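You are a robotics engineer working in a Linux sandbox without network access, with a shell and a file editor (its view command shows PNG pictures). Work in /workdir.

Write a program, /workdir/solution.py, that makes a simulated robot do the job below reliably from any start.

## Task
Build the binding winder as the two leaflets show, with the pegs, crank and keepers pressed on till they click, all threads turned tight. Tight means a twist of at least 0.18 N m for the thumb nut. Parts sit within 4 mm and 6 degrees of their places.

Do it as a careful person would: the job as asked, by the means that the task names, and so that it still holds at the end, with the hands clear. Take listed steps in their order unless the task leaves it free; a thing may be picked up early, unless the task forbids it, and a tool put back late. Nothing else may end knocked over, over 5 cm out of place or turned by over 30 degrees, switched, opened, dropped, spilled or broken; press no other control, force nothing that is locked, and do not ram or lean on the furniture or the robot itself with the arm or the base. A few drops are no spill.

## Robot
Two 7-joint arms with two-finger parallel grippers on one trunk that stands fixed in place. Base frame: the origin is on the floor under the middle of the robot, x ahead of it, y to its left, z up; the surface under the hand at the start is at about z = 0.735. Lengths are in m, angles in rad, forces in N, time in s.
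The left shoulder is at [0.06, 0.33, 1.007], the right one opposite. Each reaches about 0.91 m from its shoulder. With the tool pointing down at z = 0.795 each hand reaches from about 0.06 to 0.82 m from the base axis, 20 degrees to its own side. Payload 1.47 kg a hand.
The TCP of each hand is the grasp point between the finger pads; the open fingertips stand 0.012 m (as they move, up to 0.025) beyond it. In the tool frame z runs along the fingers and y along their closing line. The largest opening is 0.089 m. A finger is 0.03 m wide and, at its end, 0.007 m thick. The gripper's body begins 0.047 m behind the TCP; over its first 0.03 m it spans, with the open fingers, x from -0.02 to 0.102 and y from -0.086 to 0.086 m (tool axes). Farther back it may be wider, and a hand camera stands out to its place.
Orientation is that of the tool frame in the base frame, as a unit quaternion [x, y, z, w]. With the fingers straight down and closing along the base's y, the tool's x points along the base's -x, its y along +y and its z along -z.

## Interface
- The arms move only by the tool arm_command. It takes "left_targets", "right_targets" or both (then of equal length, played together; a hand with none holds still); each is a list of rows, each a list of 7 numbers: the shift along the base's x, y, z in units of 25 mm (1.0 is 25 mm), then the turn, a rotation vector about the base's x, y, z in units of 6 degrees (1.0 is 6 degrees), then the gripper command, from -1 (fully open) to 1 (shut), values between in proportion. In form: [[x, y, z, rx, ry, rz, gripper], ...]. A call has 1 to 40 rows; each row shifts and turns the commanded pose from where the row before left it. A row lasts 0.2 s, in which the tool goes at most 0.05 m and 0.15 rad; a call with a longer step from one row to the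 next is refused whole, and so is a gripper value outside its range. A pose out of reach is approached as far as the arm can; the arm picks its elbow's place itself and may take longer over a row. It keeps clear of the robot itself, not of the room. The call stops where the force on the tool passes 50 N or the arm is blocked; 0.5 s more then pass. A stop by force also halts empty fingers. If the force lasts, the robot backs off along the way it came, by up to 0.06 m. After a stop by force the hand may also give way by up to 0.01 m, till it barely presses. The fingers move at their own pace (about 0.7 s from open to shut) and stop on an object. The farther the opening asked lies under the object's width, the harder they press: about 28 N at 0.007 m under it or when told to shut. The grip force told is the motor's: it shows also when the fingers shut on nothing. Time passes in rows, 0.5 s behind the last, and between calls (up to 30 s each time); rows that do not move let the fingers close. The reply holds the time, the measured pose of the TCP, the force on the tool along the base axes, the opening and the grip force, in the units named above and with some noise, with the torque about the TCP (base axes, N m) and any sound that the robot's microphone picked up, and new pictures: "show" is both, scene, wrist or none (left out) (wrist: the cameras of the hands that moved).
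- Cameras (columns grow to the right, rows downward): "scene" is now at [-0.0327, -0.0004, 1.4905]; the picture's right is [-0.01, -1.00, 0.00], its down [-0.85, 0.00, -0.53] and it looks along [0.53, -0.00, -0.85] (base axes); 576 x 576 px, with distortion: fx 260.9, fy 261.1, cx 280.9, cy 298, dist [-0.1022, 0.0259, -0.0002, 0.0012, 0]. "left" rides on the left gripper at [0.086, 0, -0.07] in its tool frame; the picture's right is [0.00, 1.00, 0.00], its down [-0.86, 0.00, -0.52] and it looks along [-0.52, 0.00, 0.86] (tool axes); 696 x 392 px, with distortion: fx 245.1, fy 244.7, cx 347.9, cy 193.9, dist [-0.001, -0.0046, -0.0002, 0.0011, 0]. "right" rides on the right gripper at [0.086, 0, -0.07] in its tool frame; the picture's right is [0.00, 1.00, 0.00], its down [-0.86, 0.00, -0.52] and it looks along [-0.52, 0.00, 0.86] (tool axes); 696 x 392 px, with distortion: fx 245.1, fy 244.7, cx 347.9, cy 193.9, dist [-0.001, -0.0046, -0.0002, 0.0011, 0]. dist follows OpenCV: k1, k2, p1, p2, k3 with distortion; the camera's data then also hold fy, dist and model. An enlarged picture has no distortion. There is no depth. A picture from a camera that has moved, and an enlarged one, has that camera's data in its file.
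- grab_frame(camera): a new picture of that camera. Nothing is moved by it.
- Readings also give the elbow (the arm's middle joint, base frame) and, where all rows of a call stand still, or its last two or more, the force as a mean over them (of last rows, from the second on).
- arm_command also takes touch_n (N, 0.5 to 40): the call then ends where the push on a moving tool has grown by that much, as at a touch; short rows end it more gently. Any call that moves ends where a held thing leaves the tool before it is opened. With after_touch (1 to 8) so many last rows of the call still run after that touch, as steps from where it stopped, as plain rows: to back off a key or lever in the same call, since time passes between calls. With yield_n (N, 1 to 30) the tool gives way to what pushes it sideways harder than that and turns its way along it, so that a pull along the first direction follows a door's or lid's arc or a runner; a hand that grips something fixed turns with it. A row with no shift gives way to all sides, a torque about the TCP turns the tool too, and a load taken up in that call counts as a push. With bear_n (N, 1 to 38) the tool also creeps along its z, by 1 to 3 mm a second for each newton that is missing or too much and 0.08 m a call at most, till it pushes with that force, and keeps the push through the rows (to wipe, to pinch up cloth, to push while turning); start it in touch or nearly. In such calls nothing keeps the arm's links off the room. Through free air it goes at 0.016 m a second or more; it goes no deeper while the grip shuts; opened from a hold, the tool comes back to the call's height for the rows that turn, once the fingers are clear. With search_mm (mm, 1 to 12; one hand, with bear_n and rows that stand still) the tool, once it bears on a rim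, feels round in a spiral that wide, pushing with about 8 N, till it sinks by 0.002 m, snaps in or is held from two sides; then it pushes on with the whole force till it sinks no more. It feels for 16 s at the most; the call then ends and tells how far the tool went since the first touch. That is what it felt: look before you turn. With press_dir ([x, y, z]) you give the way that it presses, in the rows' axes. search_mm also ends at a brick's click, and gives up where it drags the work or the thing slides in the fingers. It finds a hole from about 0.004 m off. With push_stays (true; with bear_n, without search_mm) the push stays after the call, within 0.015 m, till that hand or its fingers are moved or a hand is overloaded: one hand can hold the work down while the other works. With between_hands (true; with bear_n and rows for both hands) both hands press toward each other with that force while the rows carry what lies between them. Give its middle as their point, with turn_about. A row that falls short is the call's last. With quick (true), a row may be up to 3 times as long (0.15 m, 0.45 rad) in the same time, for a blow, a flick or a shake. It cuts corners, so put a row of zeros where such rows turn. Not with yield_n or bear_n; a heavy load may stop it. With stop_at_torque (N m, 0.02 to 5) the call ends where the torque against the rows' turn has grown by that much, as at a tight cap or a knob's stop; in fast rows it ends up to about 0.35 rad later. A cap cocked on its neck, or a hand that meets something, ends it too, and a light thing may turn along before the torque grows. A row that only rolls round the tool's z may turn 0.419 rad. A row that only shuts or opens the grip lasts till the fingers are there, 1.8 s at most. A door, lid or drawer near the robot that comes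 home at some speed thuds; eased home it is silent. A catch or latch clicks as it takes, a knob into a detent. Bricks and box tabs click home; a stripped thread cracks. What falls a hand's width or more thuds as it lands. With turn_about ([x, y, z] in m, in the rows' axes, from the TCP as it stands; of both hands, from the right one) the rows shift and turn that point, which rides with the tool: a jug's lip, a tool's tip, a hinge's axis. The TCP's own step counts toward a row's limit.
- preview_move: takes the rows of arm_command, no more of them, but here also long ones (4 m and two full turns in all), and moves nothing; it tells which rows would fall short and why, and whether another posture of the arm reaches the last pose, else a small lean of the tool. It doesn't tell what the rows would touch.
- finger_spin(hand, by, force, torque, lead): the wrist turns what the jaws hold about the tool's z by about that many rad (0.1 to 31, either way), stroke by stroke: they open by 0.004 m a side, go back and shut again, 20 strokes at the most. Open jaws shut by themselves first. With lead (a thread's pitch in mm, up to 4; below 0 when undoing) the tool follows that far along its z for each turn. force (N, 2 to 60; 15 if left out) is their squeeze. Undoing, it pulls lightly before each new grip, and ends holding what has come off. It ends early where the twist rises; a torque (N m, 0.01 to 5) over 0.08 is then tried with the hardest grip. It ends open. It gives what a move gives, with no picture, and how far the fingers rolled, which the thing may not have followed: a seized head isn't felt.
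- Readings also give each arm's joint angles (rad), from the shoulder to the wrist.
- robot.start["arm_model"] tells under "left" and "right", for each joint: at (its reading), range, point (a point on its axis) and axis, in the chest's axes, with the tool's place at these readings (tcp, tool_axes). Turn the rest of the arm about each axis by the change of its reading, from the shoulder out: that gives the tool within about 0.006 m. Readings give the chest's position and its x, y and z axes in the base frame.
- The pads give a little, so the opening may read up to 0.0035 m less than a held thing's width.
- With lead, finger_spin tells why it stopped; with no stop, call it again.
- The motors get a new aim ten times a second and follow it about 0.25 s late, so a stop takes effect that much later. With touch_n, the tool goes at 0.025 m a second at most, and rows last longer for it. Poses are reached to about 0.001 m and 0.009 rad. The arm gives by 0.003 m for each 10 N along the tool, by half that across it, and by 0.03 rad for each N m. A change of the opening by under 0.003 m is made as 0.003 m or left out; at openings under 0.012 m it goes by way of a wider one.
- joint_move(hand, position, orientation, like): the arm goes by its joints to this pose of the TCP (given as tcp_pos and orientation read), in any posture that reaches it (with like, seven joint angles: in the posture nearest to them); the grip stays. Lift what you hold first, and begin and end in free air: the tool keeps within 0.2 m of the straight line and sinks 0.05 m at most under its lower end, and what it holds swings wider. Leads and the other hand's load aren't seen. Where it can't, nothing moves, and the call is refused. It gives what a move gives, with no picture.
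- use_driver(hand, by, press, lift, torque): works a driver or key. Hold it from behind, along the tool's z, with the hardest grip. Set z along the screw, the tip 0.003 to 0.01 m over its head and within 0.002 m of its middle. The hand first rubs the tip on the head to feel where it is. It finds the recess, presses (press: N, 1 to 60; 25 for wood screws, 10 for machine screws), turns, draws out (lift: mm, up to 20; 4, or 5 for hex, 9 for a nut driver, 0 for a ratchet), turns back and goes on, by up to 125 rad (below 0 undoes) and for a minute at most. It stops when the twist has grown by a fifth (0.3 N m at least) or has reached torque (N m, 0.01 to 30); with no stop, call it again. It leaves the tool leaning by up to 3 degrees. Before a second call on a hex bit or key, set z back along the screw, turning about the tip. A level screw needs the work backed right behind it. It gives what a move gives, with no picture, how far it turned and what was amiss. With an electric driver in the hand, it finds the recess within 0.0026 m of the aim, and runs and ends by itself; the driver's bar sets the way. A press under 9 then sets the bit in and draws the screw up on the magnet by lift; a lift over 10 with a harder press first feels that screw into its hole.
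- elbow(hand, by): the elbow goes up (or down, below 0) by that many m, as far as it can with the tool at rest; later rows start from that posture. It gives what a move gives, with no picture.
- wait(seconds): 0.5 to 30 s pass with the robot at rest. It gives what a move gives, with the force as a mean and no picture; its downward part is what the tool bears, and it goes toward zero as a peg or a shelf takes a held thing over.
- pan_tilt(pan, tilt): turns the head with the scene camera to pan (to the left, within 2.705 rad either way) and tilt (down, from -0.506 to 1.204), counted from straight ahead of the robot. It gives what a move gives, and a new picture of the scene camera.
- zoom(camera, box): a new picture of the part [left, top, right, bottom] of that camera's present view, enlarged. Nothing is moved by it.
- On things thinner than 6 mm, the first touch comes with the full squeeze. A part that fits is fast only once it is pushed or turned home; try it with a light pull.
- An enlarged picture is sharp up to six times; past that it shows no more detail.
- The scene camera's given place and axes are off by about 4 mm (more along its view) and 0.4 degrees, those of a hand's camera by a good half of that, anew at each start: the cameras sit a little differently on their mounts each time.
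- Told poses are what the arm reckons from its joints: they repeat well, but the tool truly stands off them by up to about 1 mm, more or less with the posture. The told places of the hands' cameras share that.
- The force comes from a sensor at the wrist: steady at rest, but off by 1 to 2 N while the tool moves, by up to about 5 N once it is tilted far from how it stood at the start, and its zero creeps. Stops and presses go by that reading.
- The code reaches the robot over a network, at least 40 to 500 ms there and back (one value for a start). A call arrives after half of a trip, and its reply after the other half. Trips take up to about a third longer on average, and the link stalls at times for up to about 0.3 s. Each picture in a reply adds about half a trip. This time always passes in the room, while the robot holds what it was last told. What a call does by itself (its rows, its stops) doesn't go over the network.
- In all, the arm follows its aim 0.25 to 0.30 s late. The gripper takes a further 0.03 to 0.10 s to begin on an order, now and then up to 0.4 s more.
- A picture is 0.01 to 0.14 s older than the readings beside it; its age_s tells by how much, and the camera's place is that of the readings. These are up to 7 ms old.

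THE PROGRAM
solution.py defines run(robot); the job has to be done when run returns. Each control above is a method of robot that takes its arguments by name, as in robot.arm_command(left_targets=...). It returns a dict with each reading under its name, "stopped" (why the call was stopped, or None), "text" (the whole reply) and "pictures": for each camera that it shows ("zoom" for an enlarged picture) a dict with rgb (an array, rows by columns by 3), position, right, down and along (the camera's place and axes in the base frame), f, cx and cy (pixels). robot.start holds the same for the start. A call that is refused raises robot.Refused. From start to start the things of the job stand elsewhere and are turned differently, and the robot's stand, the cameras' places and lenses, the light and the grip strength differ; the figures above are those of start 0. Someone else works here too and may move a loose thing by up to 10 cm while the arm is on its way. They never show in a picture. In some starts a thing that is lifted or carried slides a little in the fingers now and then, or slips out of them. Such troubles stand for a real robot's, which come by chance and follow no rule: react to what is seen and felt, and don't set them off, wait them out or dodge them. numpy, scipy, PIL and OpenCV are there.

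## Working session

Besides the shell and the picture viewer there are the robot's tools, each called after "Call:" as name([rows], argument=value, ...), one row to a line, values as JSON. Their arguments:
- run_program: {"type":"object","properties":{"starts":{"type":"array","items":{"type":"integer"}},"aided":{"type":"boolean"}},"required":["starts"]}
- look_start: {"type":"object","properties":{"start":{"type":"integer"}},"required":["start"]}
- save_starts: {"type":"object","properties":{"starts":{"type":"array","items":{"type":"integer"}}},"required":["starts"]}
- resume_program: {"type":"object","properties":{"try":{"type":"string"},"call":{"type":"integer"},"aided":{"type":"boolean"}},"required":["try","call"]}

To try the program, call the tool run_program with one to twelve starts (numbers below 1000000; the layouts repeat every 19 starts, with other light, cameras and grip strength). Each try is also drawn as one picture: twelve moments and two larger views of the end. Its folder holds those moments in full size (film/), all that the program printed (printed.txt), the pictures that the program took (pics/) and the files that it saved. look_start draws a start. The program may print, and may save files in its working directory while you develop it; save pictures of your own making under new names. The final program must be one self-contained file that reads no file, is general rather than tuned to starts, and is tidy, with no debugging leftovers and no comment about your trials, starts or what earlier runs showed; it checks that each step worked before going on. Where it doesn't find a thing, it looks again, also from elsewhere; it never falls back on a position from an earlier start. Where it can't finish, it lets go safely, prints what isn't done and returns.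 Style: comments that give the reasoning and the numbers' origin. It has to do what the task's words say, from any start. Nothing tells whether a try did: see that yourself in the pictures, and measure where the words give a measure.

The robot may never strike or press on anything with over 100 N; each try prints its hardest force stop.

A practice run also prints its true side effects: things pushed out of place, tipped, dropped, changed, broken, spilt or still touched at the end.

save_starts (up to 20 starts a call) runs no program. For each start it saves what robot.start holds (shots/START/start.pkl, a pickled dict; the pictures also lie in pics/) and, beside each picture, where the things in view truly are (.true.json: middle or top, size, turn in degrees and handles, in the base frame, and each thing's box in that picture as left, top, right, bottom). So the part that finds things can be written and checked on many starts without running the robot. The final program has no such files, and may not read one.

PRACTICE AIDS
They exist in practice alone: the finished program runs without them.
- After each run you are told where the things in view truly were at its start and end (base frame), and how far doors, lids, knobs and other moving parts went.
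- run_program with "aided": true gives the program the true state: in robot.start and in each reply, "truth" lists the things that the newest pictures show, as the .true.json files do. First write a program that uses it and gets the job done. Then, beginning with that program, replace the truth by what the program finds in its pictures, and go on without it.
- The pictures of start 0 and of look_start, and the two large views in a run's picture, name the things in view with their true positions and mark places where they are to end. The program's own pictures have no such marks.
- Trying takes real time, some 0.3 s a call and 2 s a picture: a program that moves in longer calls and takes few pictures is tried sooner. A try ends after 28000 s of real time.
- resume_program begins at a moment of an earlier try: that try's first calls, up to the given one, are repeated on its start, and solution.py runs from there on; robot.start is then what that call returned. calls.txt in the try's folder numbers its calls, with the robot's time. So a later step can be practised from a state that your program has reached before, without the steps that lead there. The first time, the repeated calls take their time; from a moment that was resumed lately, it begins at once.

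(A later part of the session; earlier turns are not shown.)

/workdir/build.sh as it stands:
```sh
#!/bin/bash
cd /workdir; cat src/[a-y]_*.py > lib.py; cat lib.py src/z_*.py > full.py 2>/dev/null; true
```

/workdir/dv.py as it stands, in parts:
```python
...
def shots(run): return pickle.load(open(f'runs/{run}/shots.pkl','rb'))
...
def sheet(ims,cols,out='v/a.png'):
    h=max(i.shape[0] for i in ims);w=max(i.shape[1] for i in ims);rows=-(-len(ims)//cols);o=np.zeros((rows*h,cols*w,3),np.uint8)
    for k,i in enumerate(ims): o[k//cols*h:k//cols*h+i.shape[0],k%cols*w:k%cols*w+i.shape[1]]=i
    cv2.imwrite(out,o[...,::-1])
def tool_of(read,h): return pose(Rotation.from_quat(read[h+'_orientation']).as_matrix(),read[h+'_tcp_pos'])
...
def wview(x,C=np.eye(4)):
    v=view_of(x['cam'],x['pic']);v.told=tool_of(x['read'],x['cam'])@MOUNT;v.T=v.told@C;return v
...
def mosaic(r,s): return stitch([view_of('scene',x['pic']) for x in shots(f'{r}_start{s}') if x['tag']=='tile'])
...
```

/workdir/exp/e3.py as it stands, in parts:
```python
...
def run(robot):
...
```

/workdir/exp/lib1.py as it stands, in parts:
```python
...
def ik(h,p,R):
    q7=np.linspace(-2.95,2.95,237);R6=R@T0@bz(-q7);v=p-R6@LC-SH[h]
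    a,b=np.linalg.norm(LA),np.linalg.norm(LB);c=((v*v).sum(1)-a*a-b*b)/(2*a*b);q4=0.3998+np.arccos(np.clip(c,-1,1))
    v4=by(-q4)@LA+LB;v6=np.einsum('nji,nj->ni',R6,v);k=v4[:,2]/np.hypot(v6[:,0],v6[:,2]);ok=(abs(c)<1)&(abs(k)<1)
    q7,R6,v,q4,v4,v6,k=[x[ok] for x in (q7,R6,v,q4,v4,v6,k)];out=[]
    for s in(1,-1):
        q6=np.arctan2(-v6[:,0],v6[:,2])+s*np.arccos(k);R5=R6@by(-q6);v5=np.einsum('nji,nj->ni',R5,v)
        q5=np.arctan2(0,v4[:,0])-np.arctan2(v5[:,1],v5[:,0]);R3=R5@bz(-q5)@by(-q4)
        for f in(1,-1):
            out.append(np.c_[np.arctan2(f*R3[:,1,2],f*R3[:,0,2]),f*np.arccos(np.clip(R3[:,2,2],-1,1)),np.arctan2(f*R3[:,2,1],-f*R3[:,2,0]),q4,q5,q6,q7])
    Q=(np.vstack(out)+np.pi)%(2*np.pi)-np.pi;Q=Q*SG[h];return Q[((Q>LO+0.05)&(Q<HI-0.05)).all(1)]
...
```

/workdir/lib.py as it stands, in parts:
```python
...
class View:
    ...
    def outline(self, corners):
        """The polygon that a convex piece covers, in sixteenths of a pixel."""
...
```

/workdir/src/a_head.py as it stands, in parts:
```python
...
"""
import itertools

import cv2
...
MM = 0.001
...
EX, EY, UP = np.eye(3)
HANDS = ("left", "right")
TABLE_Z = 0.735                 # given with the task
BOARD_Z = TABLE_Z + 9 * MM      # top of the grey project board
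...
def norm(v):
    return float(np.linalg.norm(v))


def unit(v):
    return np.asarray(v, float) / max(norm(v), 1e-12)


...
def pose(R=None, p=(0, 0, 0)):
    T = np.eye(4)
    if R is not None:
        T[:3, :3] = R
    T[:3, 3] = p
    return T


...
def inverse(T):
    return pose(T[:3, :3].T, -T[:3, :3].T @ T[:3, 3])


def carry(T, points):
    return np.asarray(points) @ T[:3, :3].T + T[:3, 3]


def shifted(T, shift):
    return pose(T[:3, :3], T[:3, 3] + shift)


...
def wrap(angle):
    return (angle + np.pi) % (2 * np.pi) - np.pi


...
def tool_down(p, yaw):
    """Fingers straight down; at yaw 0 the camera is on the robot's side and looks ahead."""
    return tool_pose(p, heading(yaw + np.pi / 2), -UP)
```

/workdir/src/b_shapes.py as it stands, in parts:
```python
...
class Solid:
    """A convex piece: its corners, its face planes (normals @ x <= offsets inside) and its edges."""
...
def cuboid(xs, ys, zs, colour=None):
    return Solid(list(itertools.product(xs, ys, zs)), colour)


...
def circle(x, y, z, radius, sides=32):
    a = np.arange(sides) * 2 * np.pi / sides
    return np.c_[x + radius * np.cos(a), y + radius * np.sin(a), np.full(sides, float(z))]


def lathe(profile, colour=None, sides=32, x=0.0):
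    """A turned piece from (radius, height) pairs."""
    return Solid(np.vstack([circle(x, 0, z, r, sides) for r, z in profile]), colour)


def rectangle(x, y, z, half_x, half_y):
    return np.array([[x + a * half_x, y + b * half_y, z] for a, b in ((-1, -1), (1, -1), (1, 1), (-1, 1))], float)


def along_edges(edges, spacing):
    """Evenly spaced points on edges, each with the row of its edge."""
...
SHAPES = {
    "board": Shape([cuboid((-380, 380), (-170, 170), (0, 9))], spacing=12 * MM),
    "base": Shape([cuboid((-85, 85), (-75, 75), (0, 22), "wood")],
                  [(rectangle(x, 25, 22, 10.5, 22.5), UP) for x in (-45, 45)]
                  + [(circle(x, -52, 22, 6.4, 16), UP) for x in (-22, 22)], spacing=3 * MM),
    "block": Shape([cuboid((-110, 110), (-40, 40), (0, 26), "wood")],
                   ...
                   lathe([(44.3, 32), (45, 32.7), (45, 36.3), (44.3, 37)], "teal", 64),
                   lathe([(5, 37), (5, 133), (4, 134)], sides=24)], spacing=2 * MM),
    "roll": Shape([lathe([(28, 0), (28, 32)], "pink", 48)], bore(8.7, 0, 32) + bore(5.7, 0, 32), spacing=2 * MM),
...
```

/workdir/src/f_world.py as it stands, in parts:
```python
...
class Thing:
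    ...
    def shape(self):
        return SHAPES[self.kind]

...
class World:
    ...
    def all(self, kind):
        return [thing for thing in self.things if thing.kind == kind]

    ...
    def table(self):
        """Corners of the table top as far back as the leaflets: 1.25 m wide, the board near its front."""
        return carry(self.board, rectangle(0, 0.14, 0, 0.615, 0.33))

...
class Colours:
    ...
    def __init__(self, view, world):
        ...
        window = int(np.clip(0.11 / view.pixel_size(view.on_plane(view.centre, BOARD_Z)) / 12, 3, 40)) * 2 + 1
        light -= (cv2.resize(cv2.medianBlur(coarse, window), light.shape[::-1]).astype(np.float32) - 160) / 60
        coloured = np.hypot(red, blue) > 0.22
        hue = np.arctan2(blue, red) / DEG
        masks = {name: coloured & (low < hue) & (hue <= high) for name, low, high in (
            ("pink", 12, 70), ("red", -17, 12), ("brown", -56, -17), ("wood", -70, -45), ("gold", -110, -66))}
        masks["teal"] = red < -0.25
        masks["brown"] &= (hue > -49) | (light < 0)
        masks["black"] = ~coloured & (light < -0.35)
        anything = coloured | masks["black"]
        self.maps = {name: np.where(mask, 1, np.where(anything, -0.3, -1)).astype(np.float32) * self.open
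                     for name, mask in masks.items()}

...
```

View /workdir/v/a.png

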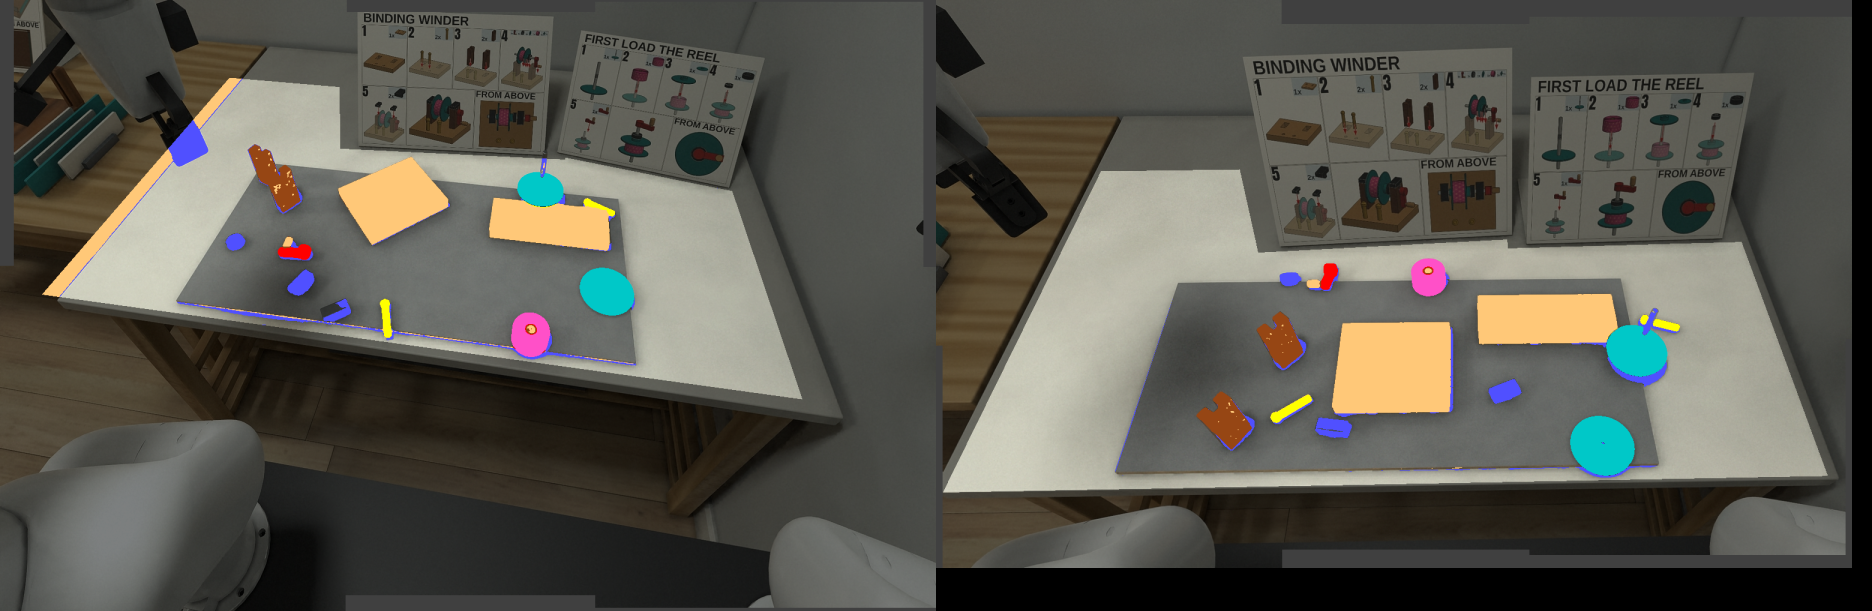

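```bash
cd /workdir; python3 - <<'EOF'
s=open('src/f_world.py').read()
s=s.replace('''        masks["black"] = ~coloured & (light < -0.35)
        anything = coloured | masks["black"]
        self.maps = {name: np.where(mask, 1, np.where(anything, -0.3, -1)).astype(np.float32) * self.open
                     for name, mask in masks.items()}''','''        dark = np.clip(-(light + 0.22) / 0.1, -1, 1)
        self.maps = {name: np.where(mask, 1, np.where(coloured | (dark == 1), -0.3, -1)) for name, mask in masks.items()}
        self.maps["black"] = np.where(coloured, -0.3, dark)
        self.maps = {name: (values * self.open).astype(np.float32) for name, values in self.maps.items()}''')
s=s.replace("rectangle(0, 0.14, 0, 0.615, 0.33)","rectangle(0, 0.13, 0, 0.585, 0.32)")
open('src/f_world.py','w').write(s)
s=open('src/b_shapes.py').read()
s=s.replace('''lathe([(5, 37), (5, 133), (4, 134)], sides=24)], spacing=2 * MM),''','''lathe([(5, 37), (5, 133), (4, 134)], sides=24)], [(circle(0, 0, 134, 4, 24), UP)], spacing=2 * MM),''')
open('src/b_shapes.py','w').write(s)
s=open('src/a_head.py').read()
s=s.replace("import itertools\n","import functools\nimport itertools\n")
open('src/a_head.py','w').write(s)
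EOF
cat > src/g_arm.py <<'EOF'


# ---------------------------------------------------------------------------------------------
# The arms.  Lengths and limits are those of robot.start["arm_model"], with all joints at zero.
# ---------------------------------------------------------------------------------------------

SHOULDER = {"left": np.array([0.06, 0.33, 1.007]), "right": np.array([0.06, -0.33, 1.007])}
SIDE = {"left": 1, "right": -1}
OTHER = {"left": "right", "right": "left"}
JOINT_SIGN = {"left": np.array([-1.0, 1, -1, 1, -1, 1, -1]), "right": np.ones(7)}
JOINT_LOW = np.array([-3.054, -2.024, -3.054, -0.052, -3.054, -1.658, -3.054])
JOINT_HIGH = np.array([3.054, 2.059, 3.054, 3.159, 3.054, 3.106, 3.054])
UPPER_ARM, FOREARM, WRIST = np.array([0.0525, 0, 0.293]), np.array([-0.0775, 0, 0.3425]), np.array([-0.076, 0, 0.2468])
STRETCHED = 0.3998              # the elbow's angle when upper arm and forearm are in line
FLANGE_TO_TOOL = np.diag([-1.0, -1, 1])
# Balls that enclose upper arm, elbow, forearm and wrist; arm_balls gives their middles.
BALL_RADII = np.array([0.075, 0.075, 0.075, 0.085, 0.06, 0.055, 0.055, 0.06, 0.05, 0.045])
CAMERA_MOUNT = pose(np.c_[EY, unit([-0.8566, 0, -0.516]), unit([-0.516, 0, 0.8566])], (0.0856, 0, -0.07))


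def about(axis, angles):
    """Rotations about y (axis 1) or z (axis 2), for an array of angles."""
    i, j = (axis + 1) % 3, (axis + 2) % 3
    R = np.zeros(np.shape(angles) + (3, 3))
    R[..., axis, axis] = 1
    R[..., i, i] = R[..., j, j] = np.cos(angles)
    R[..., j, i] = np.sin(angles)
    R[..., i, j] = -R[..., j, i]
    return R


def links(hand, q):
    """Each link's rotation, and the places of elbow, wrist and TCP.  q may hold many postures."""
    q = np.asarray(q) * JOINT_SIGN[hand]
    R = list(itertools.accumulate((about(2 - k % 2, q[..., k]) for k in range(7)), np.matmul))
    elbow = SHOULDER[hand] + R[2] @ UPPER_ARM
    wrist = elbow + R[3] @ FOREARM
    return R, elbow, wrist, wrist + R[5] @ WRIST


def tool_at(hand, q):
    R, _, _, tcp = links(hand, q)
    return pose(R[6] @ FLANGE_TO_TOOL, tcp)


def arm_balls(hand, q):
    R, elbow, wrist, tcp = links(hand, q)
    upper = [SHOULDER[hand] + (elbow - SHOULDER[hand]) * share for share in (0, 0.33, 0.66, 1)]
    lower = [wrist - R[3][..., 2] * back for back in (0.26, 0.17, 0.085, 0)]
    return np.stack(upper + lower + [tcp - R[5][..., 2] * back for back in (0.25, 0.195)], -2)


def postures(hand, T):
    """Postures that reach a tool pose.  With the last joint given, the others follow in closed form."""
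    q7 = np.linspace(-2.95, 2.95, 149)
    R6 = T[:3, :3] @ FLANGE_TO_TOOL @ about(2, -q7)
    to_wrist = T[:3, 3] - R6 @ WRIST - SHOULDER[hand]
    a, b = norm(UPPER_ARM), norm(FOREARM)
    bend = ((to_wrist ** 2).sum(1) - a * a - b * b) / (2 * a * b)
    q4 = STRETCHED + np.arccos(np.clip(bend, -1, 1))
    in_forearm = about(1, -q4) @ UPPER_ARM + FOREARM
    in_wrist = np.einsum("nji,nj->ni", R6, to_wrist)
    ratio = in_forearm[:, 2] / np.maximum(np.hypot(in_wrist[:, 0], in_wrist[:, 2]), 1e-9)
    good = (np.abs(bend) < 0.97) & (np.abs(ratio) < 1)
    q7, R6, to_wrist, q4, in_forearm, in_wrist, ratio = (
        x[good] for x in (q7, R6, to_wrist, q4, in_forearm, in_wrist, ratio))
    found = []
    for wrist_side in (1, -1):
        q6 = np.arctan2(-in_wrist[:, 0], in_wrist[:, 2]) + wrist_side * np.arccos(ratio)
        R5 = R6 @ about(1, -q6)
        v = np.einsum("nji,nj->ni", R5, to_wrist)
        q5 = np.arctan2(0, in_forearm[:, 0]) - np.arctan2(v[:, 1], v[:, 0])
        R3 = R5 @ about(2, -q5) @ about(1, -q4)
        for s in (1, -1):
            found.append(np.c_[np.arctan2(s * R3[:, 1, 2], s * R3[:, 0, 2]), s * np.arccos(np.clip(R3[:, 2, 2], -1, 1)),
                               np.arctan2(s * R3[:, 2, 1], -s * R3[:, 2, 0]), q4, q5, q6, q7])
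    Q = wrap(np.vstack(found)) * JOINT_SIGN[hand]
    return Q[((Q > JOINT_LOW + 0.1) & (Q < JOINT_HIGH - 0.1)).all(1)]


def strain(hand, Q):
    """How awkward postures are: best with the elbow up, untwisted, and away from limits and a stretched arm."""
    room = np.minimum(Q - JOINT_LOW, JOINT_HIGH - Q)
    return (4 * (1.3 - links(hand, Q)[1][..., 2]) + 0.15 * Q[..., 2] ** 2 + 0.06 * Q[..., 4] ** 2 + 0.05 * Q[..., 0] ** 2
            + 4 * (np.maximum(0, 0.45 - room) ** 2).sum(-1) + 3 * np.maximum(0, STRETCHED + 0.7 - Q[..., 3]) ** 2)


def follow(hand, q, T):
    """The posture near q that reaches a nearby tool pose; None if that runs into a limit."""
    for _ in range(12):
        R, elbow, wrist, tcp = links(hand, q)
        miss = np.r_[T[:3, 3] - tcp, 0.3 * cv2.Rodrigues(T[:3, :3] @ FLANGE_TO_TOOL @ R[6].T)[0].ravel()]
        if norm(miss) < 0.5 * MM:
            inside = (q > JOINT_LOW + 0.08).all() and (q < JOINT_HIGH - 0.08).all()
            return q if inside and q[3] > STRETCHED + 0.22 else None
        axes = np.array([R[k][:, 2 - k % 2] for k in range(7)]) * JOINT_SIGN[hand][:, None]
        levers = tcp - np.array([SHOULDER[hand]] * 3 + [elbow, wrist, wrist, tcp])
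        J = np.hstack([np.cross(axes, levers), 0.3 * axes]).T
        step = J.T @ np.linalg.solve(J @ J.T + 1e-4 * np.eye(6), miss)
        q = q + step * min(1, 0.4 / norm(step))
    return None


# ---------------------------------------------------------------------------------------------
# The grippers
# ---------------------------------------------------------------------------------------------

FULL_OPENING = 0.0888


def fingertip(width):
    """How far the fingertips stand beyond the TCP: they swing forward on 55 mm links as they close."""
    return 0.012 + np.sqrt(0.055 ** 2 - (0.035465 - (FULL_OPENING - width) / 2) ** 2) - 0.042039


class Hull:
    """Convex pieces, each with a margin, packed for testing many points at once."""

    def __init__(self, solids, margins):
        self.solids, self.margins = solids, margins
        self.corners = np.vstack([s.corners for s in solids])
        self.corner_margins = np.repeat(margins, [len(s.corners) for s in solids])
        self.low, self.high = self.corners.min(0) - max(margins), self.corners.max(0) + max(margins)
        self.normals = np.vstack([s.normals for s in solids])
        self.offsets = np.concatenate([s.offsets + m for s, m in zip(solids, margins)])
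        self.starts = np.cumsum([0] + [len(s.offsets) for s in solids[:-1]])

    def gap(self, points, limit):
        """The least distance to any of the points, up to the limit."""
        points = points[((points > self.low - limit) & (points < self.high + limit)).all(1)]
        if not len(points):
            return limit
        return min(limit, np.maximum.reduceat(points @ self.normals.T - self.offsets, self.starts, axis=1).min())


def bracket(outline, half_width, side=1):
    return Solid([(x, side * y, z) for x in (-half_width, half_width) for y, z in outline])


GRIPPER_BODY = [
    Solid([(a * x, b * y, z) for a in (-1, 1) for b in (-1, 1)
           for x, y, z in ((20, 32, -47), (24, 51, -75), (37.5, 51, -110), (37.5, 45, -150))]),
    lathe([(39, -150), (53, -158), (53, -172), (39, -182)], sides=8),
    cuboid((-58, -30), (-22, 22), (-120, -82)),
    Solid([(x, y, z) for y in (-14, 14) for x, z in ((75, -78), (96, -66), (110, -87), (88, -101), (30, -132), (30, -115))])]


@functools.lru_cache(maxsize=None)
def gripper_mm(width):
    half, tip = width / 2, fingertip(width * MM) / MM
    knuckle = np.interp(width, (0, 30, 89), (53, 66, 86)), np.interp(width, (0, 30, 89), (-36, -44, -68))
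    solids, margins = [], []
    for side in (-1, 1):
        solids += [bracket([(half, tip), (half + 6.8, tip), (half + 6.8, tip - 40), (half, tip - 40)], 15.5, side),
                   bracket([(half + 3, tip - 7), (half + 7, tip - 7), (half + 13, tip - 11), (half + 13, tip - 42),
                            (half + 3, tip - 42)], 9, side),
                   bracket([(half + 4, tip - 41), (half + 17, tip - 39), (half + 32, tip - 55), knuckle, (45, -95),
                            (15, -75)], 11, side)]
        margins += [0, 0, 1.5 * MM]
    return Hull(solids + GRIPPER_BODY, margins + [3 * MM] * len(GRIPPER_BODY))


def gripper(width):
    """The gripper at this opening, in the tool's frame."""
    return gripper_mm(int(np.clip(round(width / MM), 0, 88)))


def arm_pieces(hand, q, width):
    """An arm and its gripper as (solid, pose), for telling what they hide in a picture."""
    rays = np.array([unit(d) for d in itertools.product((-1, 0, 1), repeat=3) if any(d)])
    balls = [middle + rays * 1.15 * radius for middle, radius in zip(arm_balls(hand, q), BALL_RADII)]
    limbs = [(Solid(np.vstack(balls[a:b]) / MM), np.eye(4)) for a, b in ((0, 4), (3, 8), (7, 10))]
    return limbs + [(solid, tool_at(hand, q)) for solid in gripper(width).solids]


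# ---------------------------------------------------------------------------------------------
# Clearances
# ---------------------------------------------------------------------------------------------

WALL_DISTANCE = 0.60            # the wall on the right, and the next table's things on the left, from the board's middle


class Room:
    """What one hand has to keep clear of: the things (but for those left out), the furniture and the other arm."""

    def __init__(self, world, left_out=(), other_arm=None, extra=()):
        self.world = world
        placed = [(thing.shape, thing.T) for thing in world.things if thing not in left_out] + list(extra)
        self.clouds = [(carry(T, shape.centre), shape.radius, carry(T, shape.skin)) for shape, T in placed]
        self.coarse = np.vstack([np.zeros((1, 3))] + [cloud[::12] for _, _, cloud in self.clouds])
        # Large flat pieces are tested against the gripper's corners too, which could slip between skin points.
        large = [(SHAPES["board"].solids[0], world.board)] + [
            (shape.solids[0], T) for shape, T in placed if len(shape.solids) == 1 and shape.radius > 0.1]
        self.large = [(solid, inverse(T)) for solid, T in large]
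        self.leaflets = [(solid, inverse(T)) for solid, T in world.leaflets]
        self.across = inverse(world.board)[0]
        self.balls, self.radii, self.other_hand = np.zeros((0, 3)), np.zeros(0), None
        if other_arm:
            hand, q, width = other_arm
            self.balls, self.radii = arm_balls(hand, q), BALL_RADII
            self.other_hand = gripper(width), tool_at(hand, q)
            edges = np.vstack([solid.edges for solid in gripper(width).solids])
            cloud = carry(tool_at(hand, q), along_edges(edges, 6 * MM)[0])
            self.clouds.append((cloud.mean(0), 0.15, cloud))
            self.coarse = np.vstack([self.coarse, cloud[::5]])

    def furniture_gap(self, points):
        """Distances to the leaflets (with 8 mm for how well they are known), the wall and the next table's things."""
        sideways = points @ self.across[:3] + self.across[3]
        gaps = [WALL_DISTANCE - sideways, np.maximum(WALL_DISTANCE + 0.06 + sideways, points[..., 2] - 1.02)]
        return np.min(gaps + [solid.gap(carry(back, points)) - 8 * MM for solid, back in self.leaflets], 0)

    def floor_gap(self, hull, T):
        corners = carry(T, hull.corners)
        gaps = np.min([corners[:, 2] - TABLE_Z] + [solid.gap(carry(back, corners)) for solid, back in self.large], 0)
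        return (gaps - hull.corner_margins).min()

    def things_gap(self, hull, T, limit):
        middle, reach = carry(T, (hull.low + hull.high) / 2), norm(hull.high - hull.low) / 2 + limit
        gap = min(limit, (self.furniture_gap(carry(T, hull.corners)) - hull.corner_margins).min())
        back = inverse(T)
        for centre, radius, cloud in self.clouds:
            if norm(centre - middle) < reach + radius and hull.gap(carry(back, centre[None]), radius + limit) < radius + limit:
                gap = min(gap, hull.gap(carry(back, cloud), limit))
        for centre, radius in zip(self.balls, self.radii):
            if norm(centre - middle) < reach + radius:
                gap = min(gap, hull.gap(carry(back, centre[None]), radius + limit) - radius)
        return gap

    def arm_gap(self, hand, q):
        """The least distance of the arm's links from anything; q may hold many postures."""
        balls = arm_balls(hand, q)
        gaps = np.minimum(self.furniture_gap(balls), balls[..., 2] - BOARD_Z) - BALL_RADII
        gaps[..., 0] = 1            # the shoulder stays where it is
        gap = gaps.min(-1)
        for centre, radius in [*zip(self.balls, self.radii), (np.array([-0.03, 0, 1.0]), 0.16),
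                               (np.array([-0.03, 0, 1.25]), 0.13), (np.array([-0.05, 0, 1.47]), 0.11)]:
            gap = np.minimum(gap, (np.linalg.norm(balls - centre, axis=-1) - BALL_RADII - radius).min(-1))
        if np.ndim(q) == 1:
            distances = np.linalg.norm(self.coarse - balls[4:, None], axis=-1).min(1)
            gap = min(gap, (distances - BALL_RADII[4:]).min())
        return gap

    def posture(self, hand, path, near=None):
        """The best posture for the first tool pose from which the arm can follow the others, and its cost."""
        Q = postures(hand, path[0])
        Q = Q[self.arm_gap(hand, Q) > 0.01] if len(Q) else Q
        if not len(Q):
            return None
        costs = strain(hand, Q) + (0 if near is None else 0.05 * ((Q - near) ** 2).sum(1))
        for _ in range(4):
            k = costs.argmin()
            if costs[k] > 6:
                break
            q, worst = Q[k], 0
            for T in path:
                q = follow(hand, q, T)
                if q is None or self.arm_gap(hand, q) < 0.004:
                    break
                worst = max(worst, strain(hand, q))
            else:
                return Q[k], (costs[k] + worst) / 2
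            costs = np.where(np.abs(Q - Q[k]).max(1) < 0.35, np.inf, costs)
        return None
EOF
bash build.sh; cat > t9.py <<'EOF'
from dv import *
F=pickle.load(open('furn.pkl','rb'));ims=[]
for r,s in [('012',30),('012',28)]:
    v=mosaic(r,s);rd=[x for x in shots(f'{r}_start{s}') if x['tag']=='tile'][0]['read']
    im=v.rgb.copy()
    for h in HANDS:
        q=np.array(rd[h+'_joint angles']);print(tool_at(h,q)[:3,3]-rd[h+'_tcp_pos'],strain(h,q))
        for so,T in arm_pieces(h,q,rd[h+'_grip_width']): cv2.polylines(im,[v.outline(carry(T,so.corners))],True,(0,255,0),2,shift=4)
    ims.append(cv2.resize(im,None,fx=0.45,fy=0.45,interpolation=cv2.INTER_AREA))
S=shots('004_start3');print([(i,x['tag'],x['cam']) for i,x in enumerate(S)])
for x in [x for x in S if x['cam']!='scene'][:6]:
    v=wview(x);im=v.rgb.copy();h=x['cam']
    for so in gripper(x['read'][h+'_grip_width']).solids[:7]: cv2.polylines(im,[v.outline(carry(tool_of(x['read'],h),so.corners))],True,(0,255,0),1,shift=4)
    ims.append(im)
sheet(ims,3)
W=World(*F[30]);room=Room(W);T=tool_down([0.5,0,0.8],0.3)
for f in (lambda:postures('left',T),lambda:room.posture('left',[T,shifted(T,UP*0.05)]),lambda:room.things_gap(gripper(0.03),T,0.01),lambda:room.floor_gap(gripper(0.03),T)):
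    t=time.time();[f() for _ in range(20)];print((time.time()-t)*50,'ms')
EOF
python3 t9.py
```

```text
[-0.  0. -0.] 0.08370973063333934
[-0. -0. -0.] 0.08563981303467454
[ 0. -0. -0.] 0.08518733803043393
[ 0.  0. -0.] 0.08643251358549263
[(0, 'axle held', 'right'), (1, 'axle in', 'scene'), (2, 'roll held', 'right'), (3, 'roll in', 'scene'), (4, 'disc held', 'right'), (5, 'disc in', 'scene'), (6, 'nut held', 'right'), (7, 'nut in', 'scene')]
0.27571916580200195 ms
1.4536142349243164 ms
0.13434886932373047 ms
0.025856494903564453 ms
```

View /workdir/v/a.png

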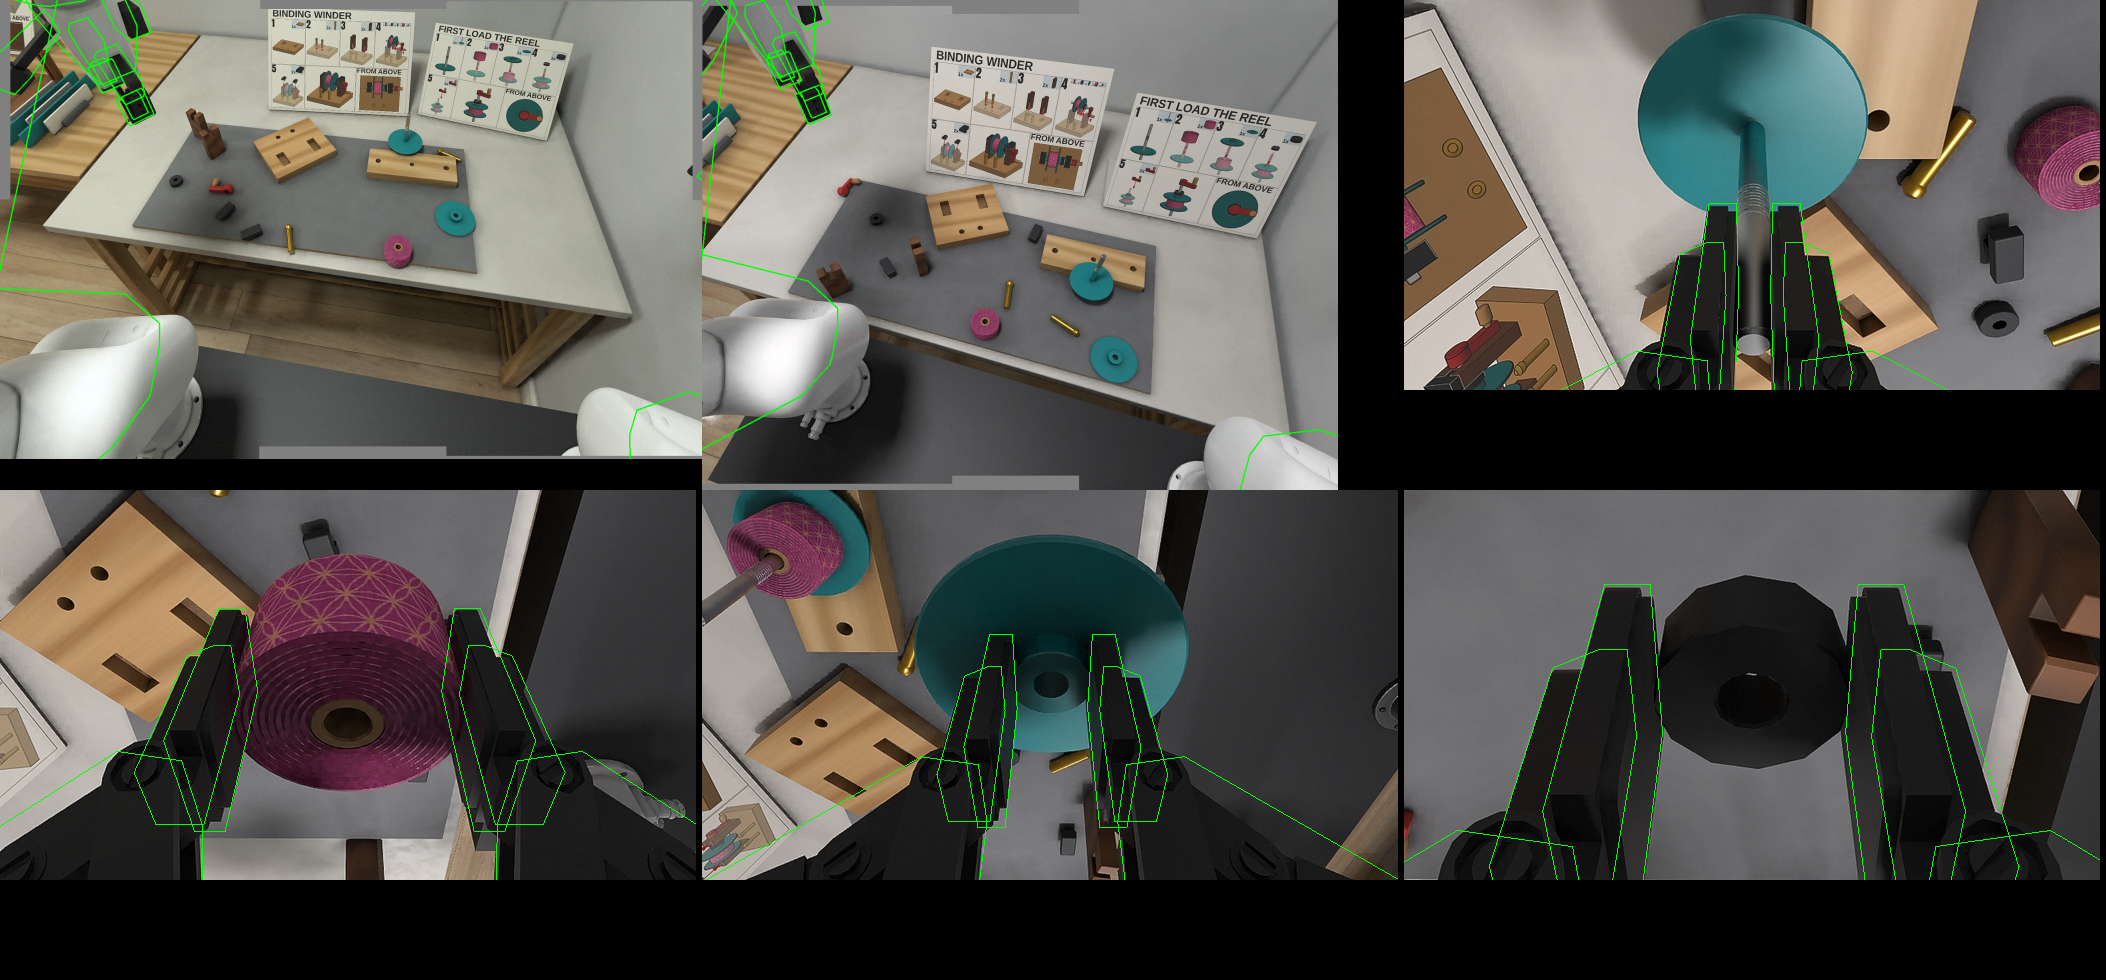

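```bash
cd /workdir
ls exp runs/009* runs/010*; cat exp/e3.py | cut -c1-260 | tail -42; grep -v '^ *$' runs/010_start3/printed.txt | tail -8 | cut -c1-330; python3 -c "
import pickle;d=pickle.load(open('shots/3/start.pkl','rb'));print(d['text'][-500:])"
```

```text
exp:
e1.py
e2.py
e3.py
e4.py
e5.py
e6.py
lib0.py
lib1.py

runs/009_start3:
calls.txt
film
film.png
pics
printed.txt
shots.pkl
solution.py

runs/010_start3:
calls.txt
film
film.png
pics
printed.txt
solution.py
def tr3(b):
    r=b.call('grab_frame',camera='scene');print('  truth',[(t['name'][-4:],t['centre'],t['yaw'],t['tilt']) for t in r['truth'] if t['name'] in('reel axle','thumb nut','binding roll')])
def run(robot):
    r=robot.wait(seconds=0.5);robot.start.update(r)
    b=Bot(robot); H='right';L='left';b.grip[L]=1
    def two(rows,**k): return b.call('arm_command',left_targets=[[0,0,float(l),0,0,0,1] for l,_,_,_ in rows],right_targets=[[0,0,float(dz),0,0,float(rz),float(g)] for _,dz,rz,g in rows],**k)
    for F,n in((14,6),(24,7)):
        still(b,L,8,bear_n=F,press_dir=[0,0,-1],push_stays=True);tr3(b)
        for i in range(n):
            r=b.call('arm_command',right_targets=[[0,0,0,0,0,-0.7,1]]*2);print(r['right_torque'],r['right_force'],r['left_force'],r['right_grip_width'],r['right_joint angles'][6],[l for l in r['text'].split('\n') if not l.startswith(SKIP)])
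        tr3(b)
[-0.04, -0.25, 0.49] [-3.2, 0.8, 0.1] [4.8, 9.9, 23.0] 0.0289 1.707 []
[0.09, -0.24, 0.54] [-3.8, 0.5, -0.1] [7.1, 10.0, 22.6] 0.0289 1.854 []
[-0.09, -0.28, 0.54] [-2.0, -0.8, 0.1] [9.5, 8.8, 22.1] 0.0292 1.997 []
[0.03, -0.13, 0.54] [-3.2, -1.2, 0.2] [9.2, 9.9, 23.2] 0.03 2.143 []
[0.04, -0.07, 0.44] [-2.6, -1.4, 0.2] [9.1, 9.7, 23.7] 0.0313 2.297 []
[0.02, -0.15, 0.32] [-1.9, 0.8, 0.0] [8.9, 8.8, 23.5] 0.0313 2.435 []
[0.03, -0.14, 0.17] [-3.1, 0.2, 0.4] [7.5, 8.5, 23.7] 0.0308 2.59 []
  truth [('axle', [0.451, -0.195, 0.815], 97.0, 5), ('roll', [0.452, -0.195, 0.801], 8.0, 5), (' nut', [0.45, -0.193, 0.836], -162.0, 5)]
0.515, 1.555, -2.354]
left_elbow: [0.0752, 0.5049, 1.2469]
right_tcp_pos: [0.3735, -0.1174, 1.083]
right_orientation: [-0.001, 1.0, 0.0, 0.0]
right_force: [0.0, 0.0, 0.0]
right_torque: [0.0, 0.0, 0.0]
right_grip_width: 0.0888
right_grip_force: 0.2
right_joint angles: [0.953, -0.354, -0.291, 2.046, -0.099, 1.436, -2.45]
right_elbow: [0.0411, -0.383, 1.299]
chest position: [0.0001, -0.0001, 1.007]
chest axes: [[1.0, 0.0004, 0.0], [-0.0004, 1.0, 0.0], [0.0, 0.0, 1.0]]
head pan, tilt: [0.178, 1.031]
```

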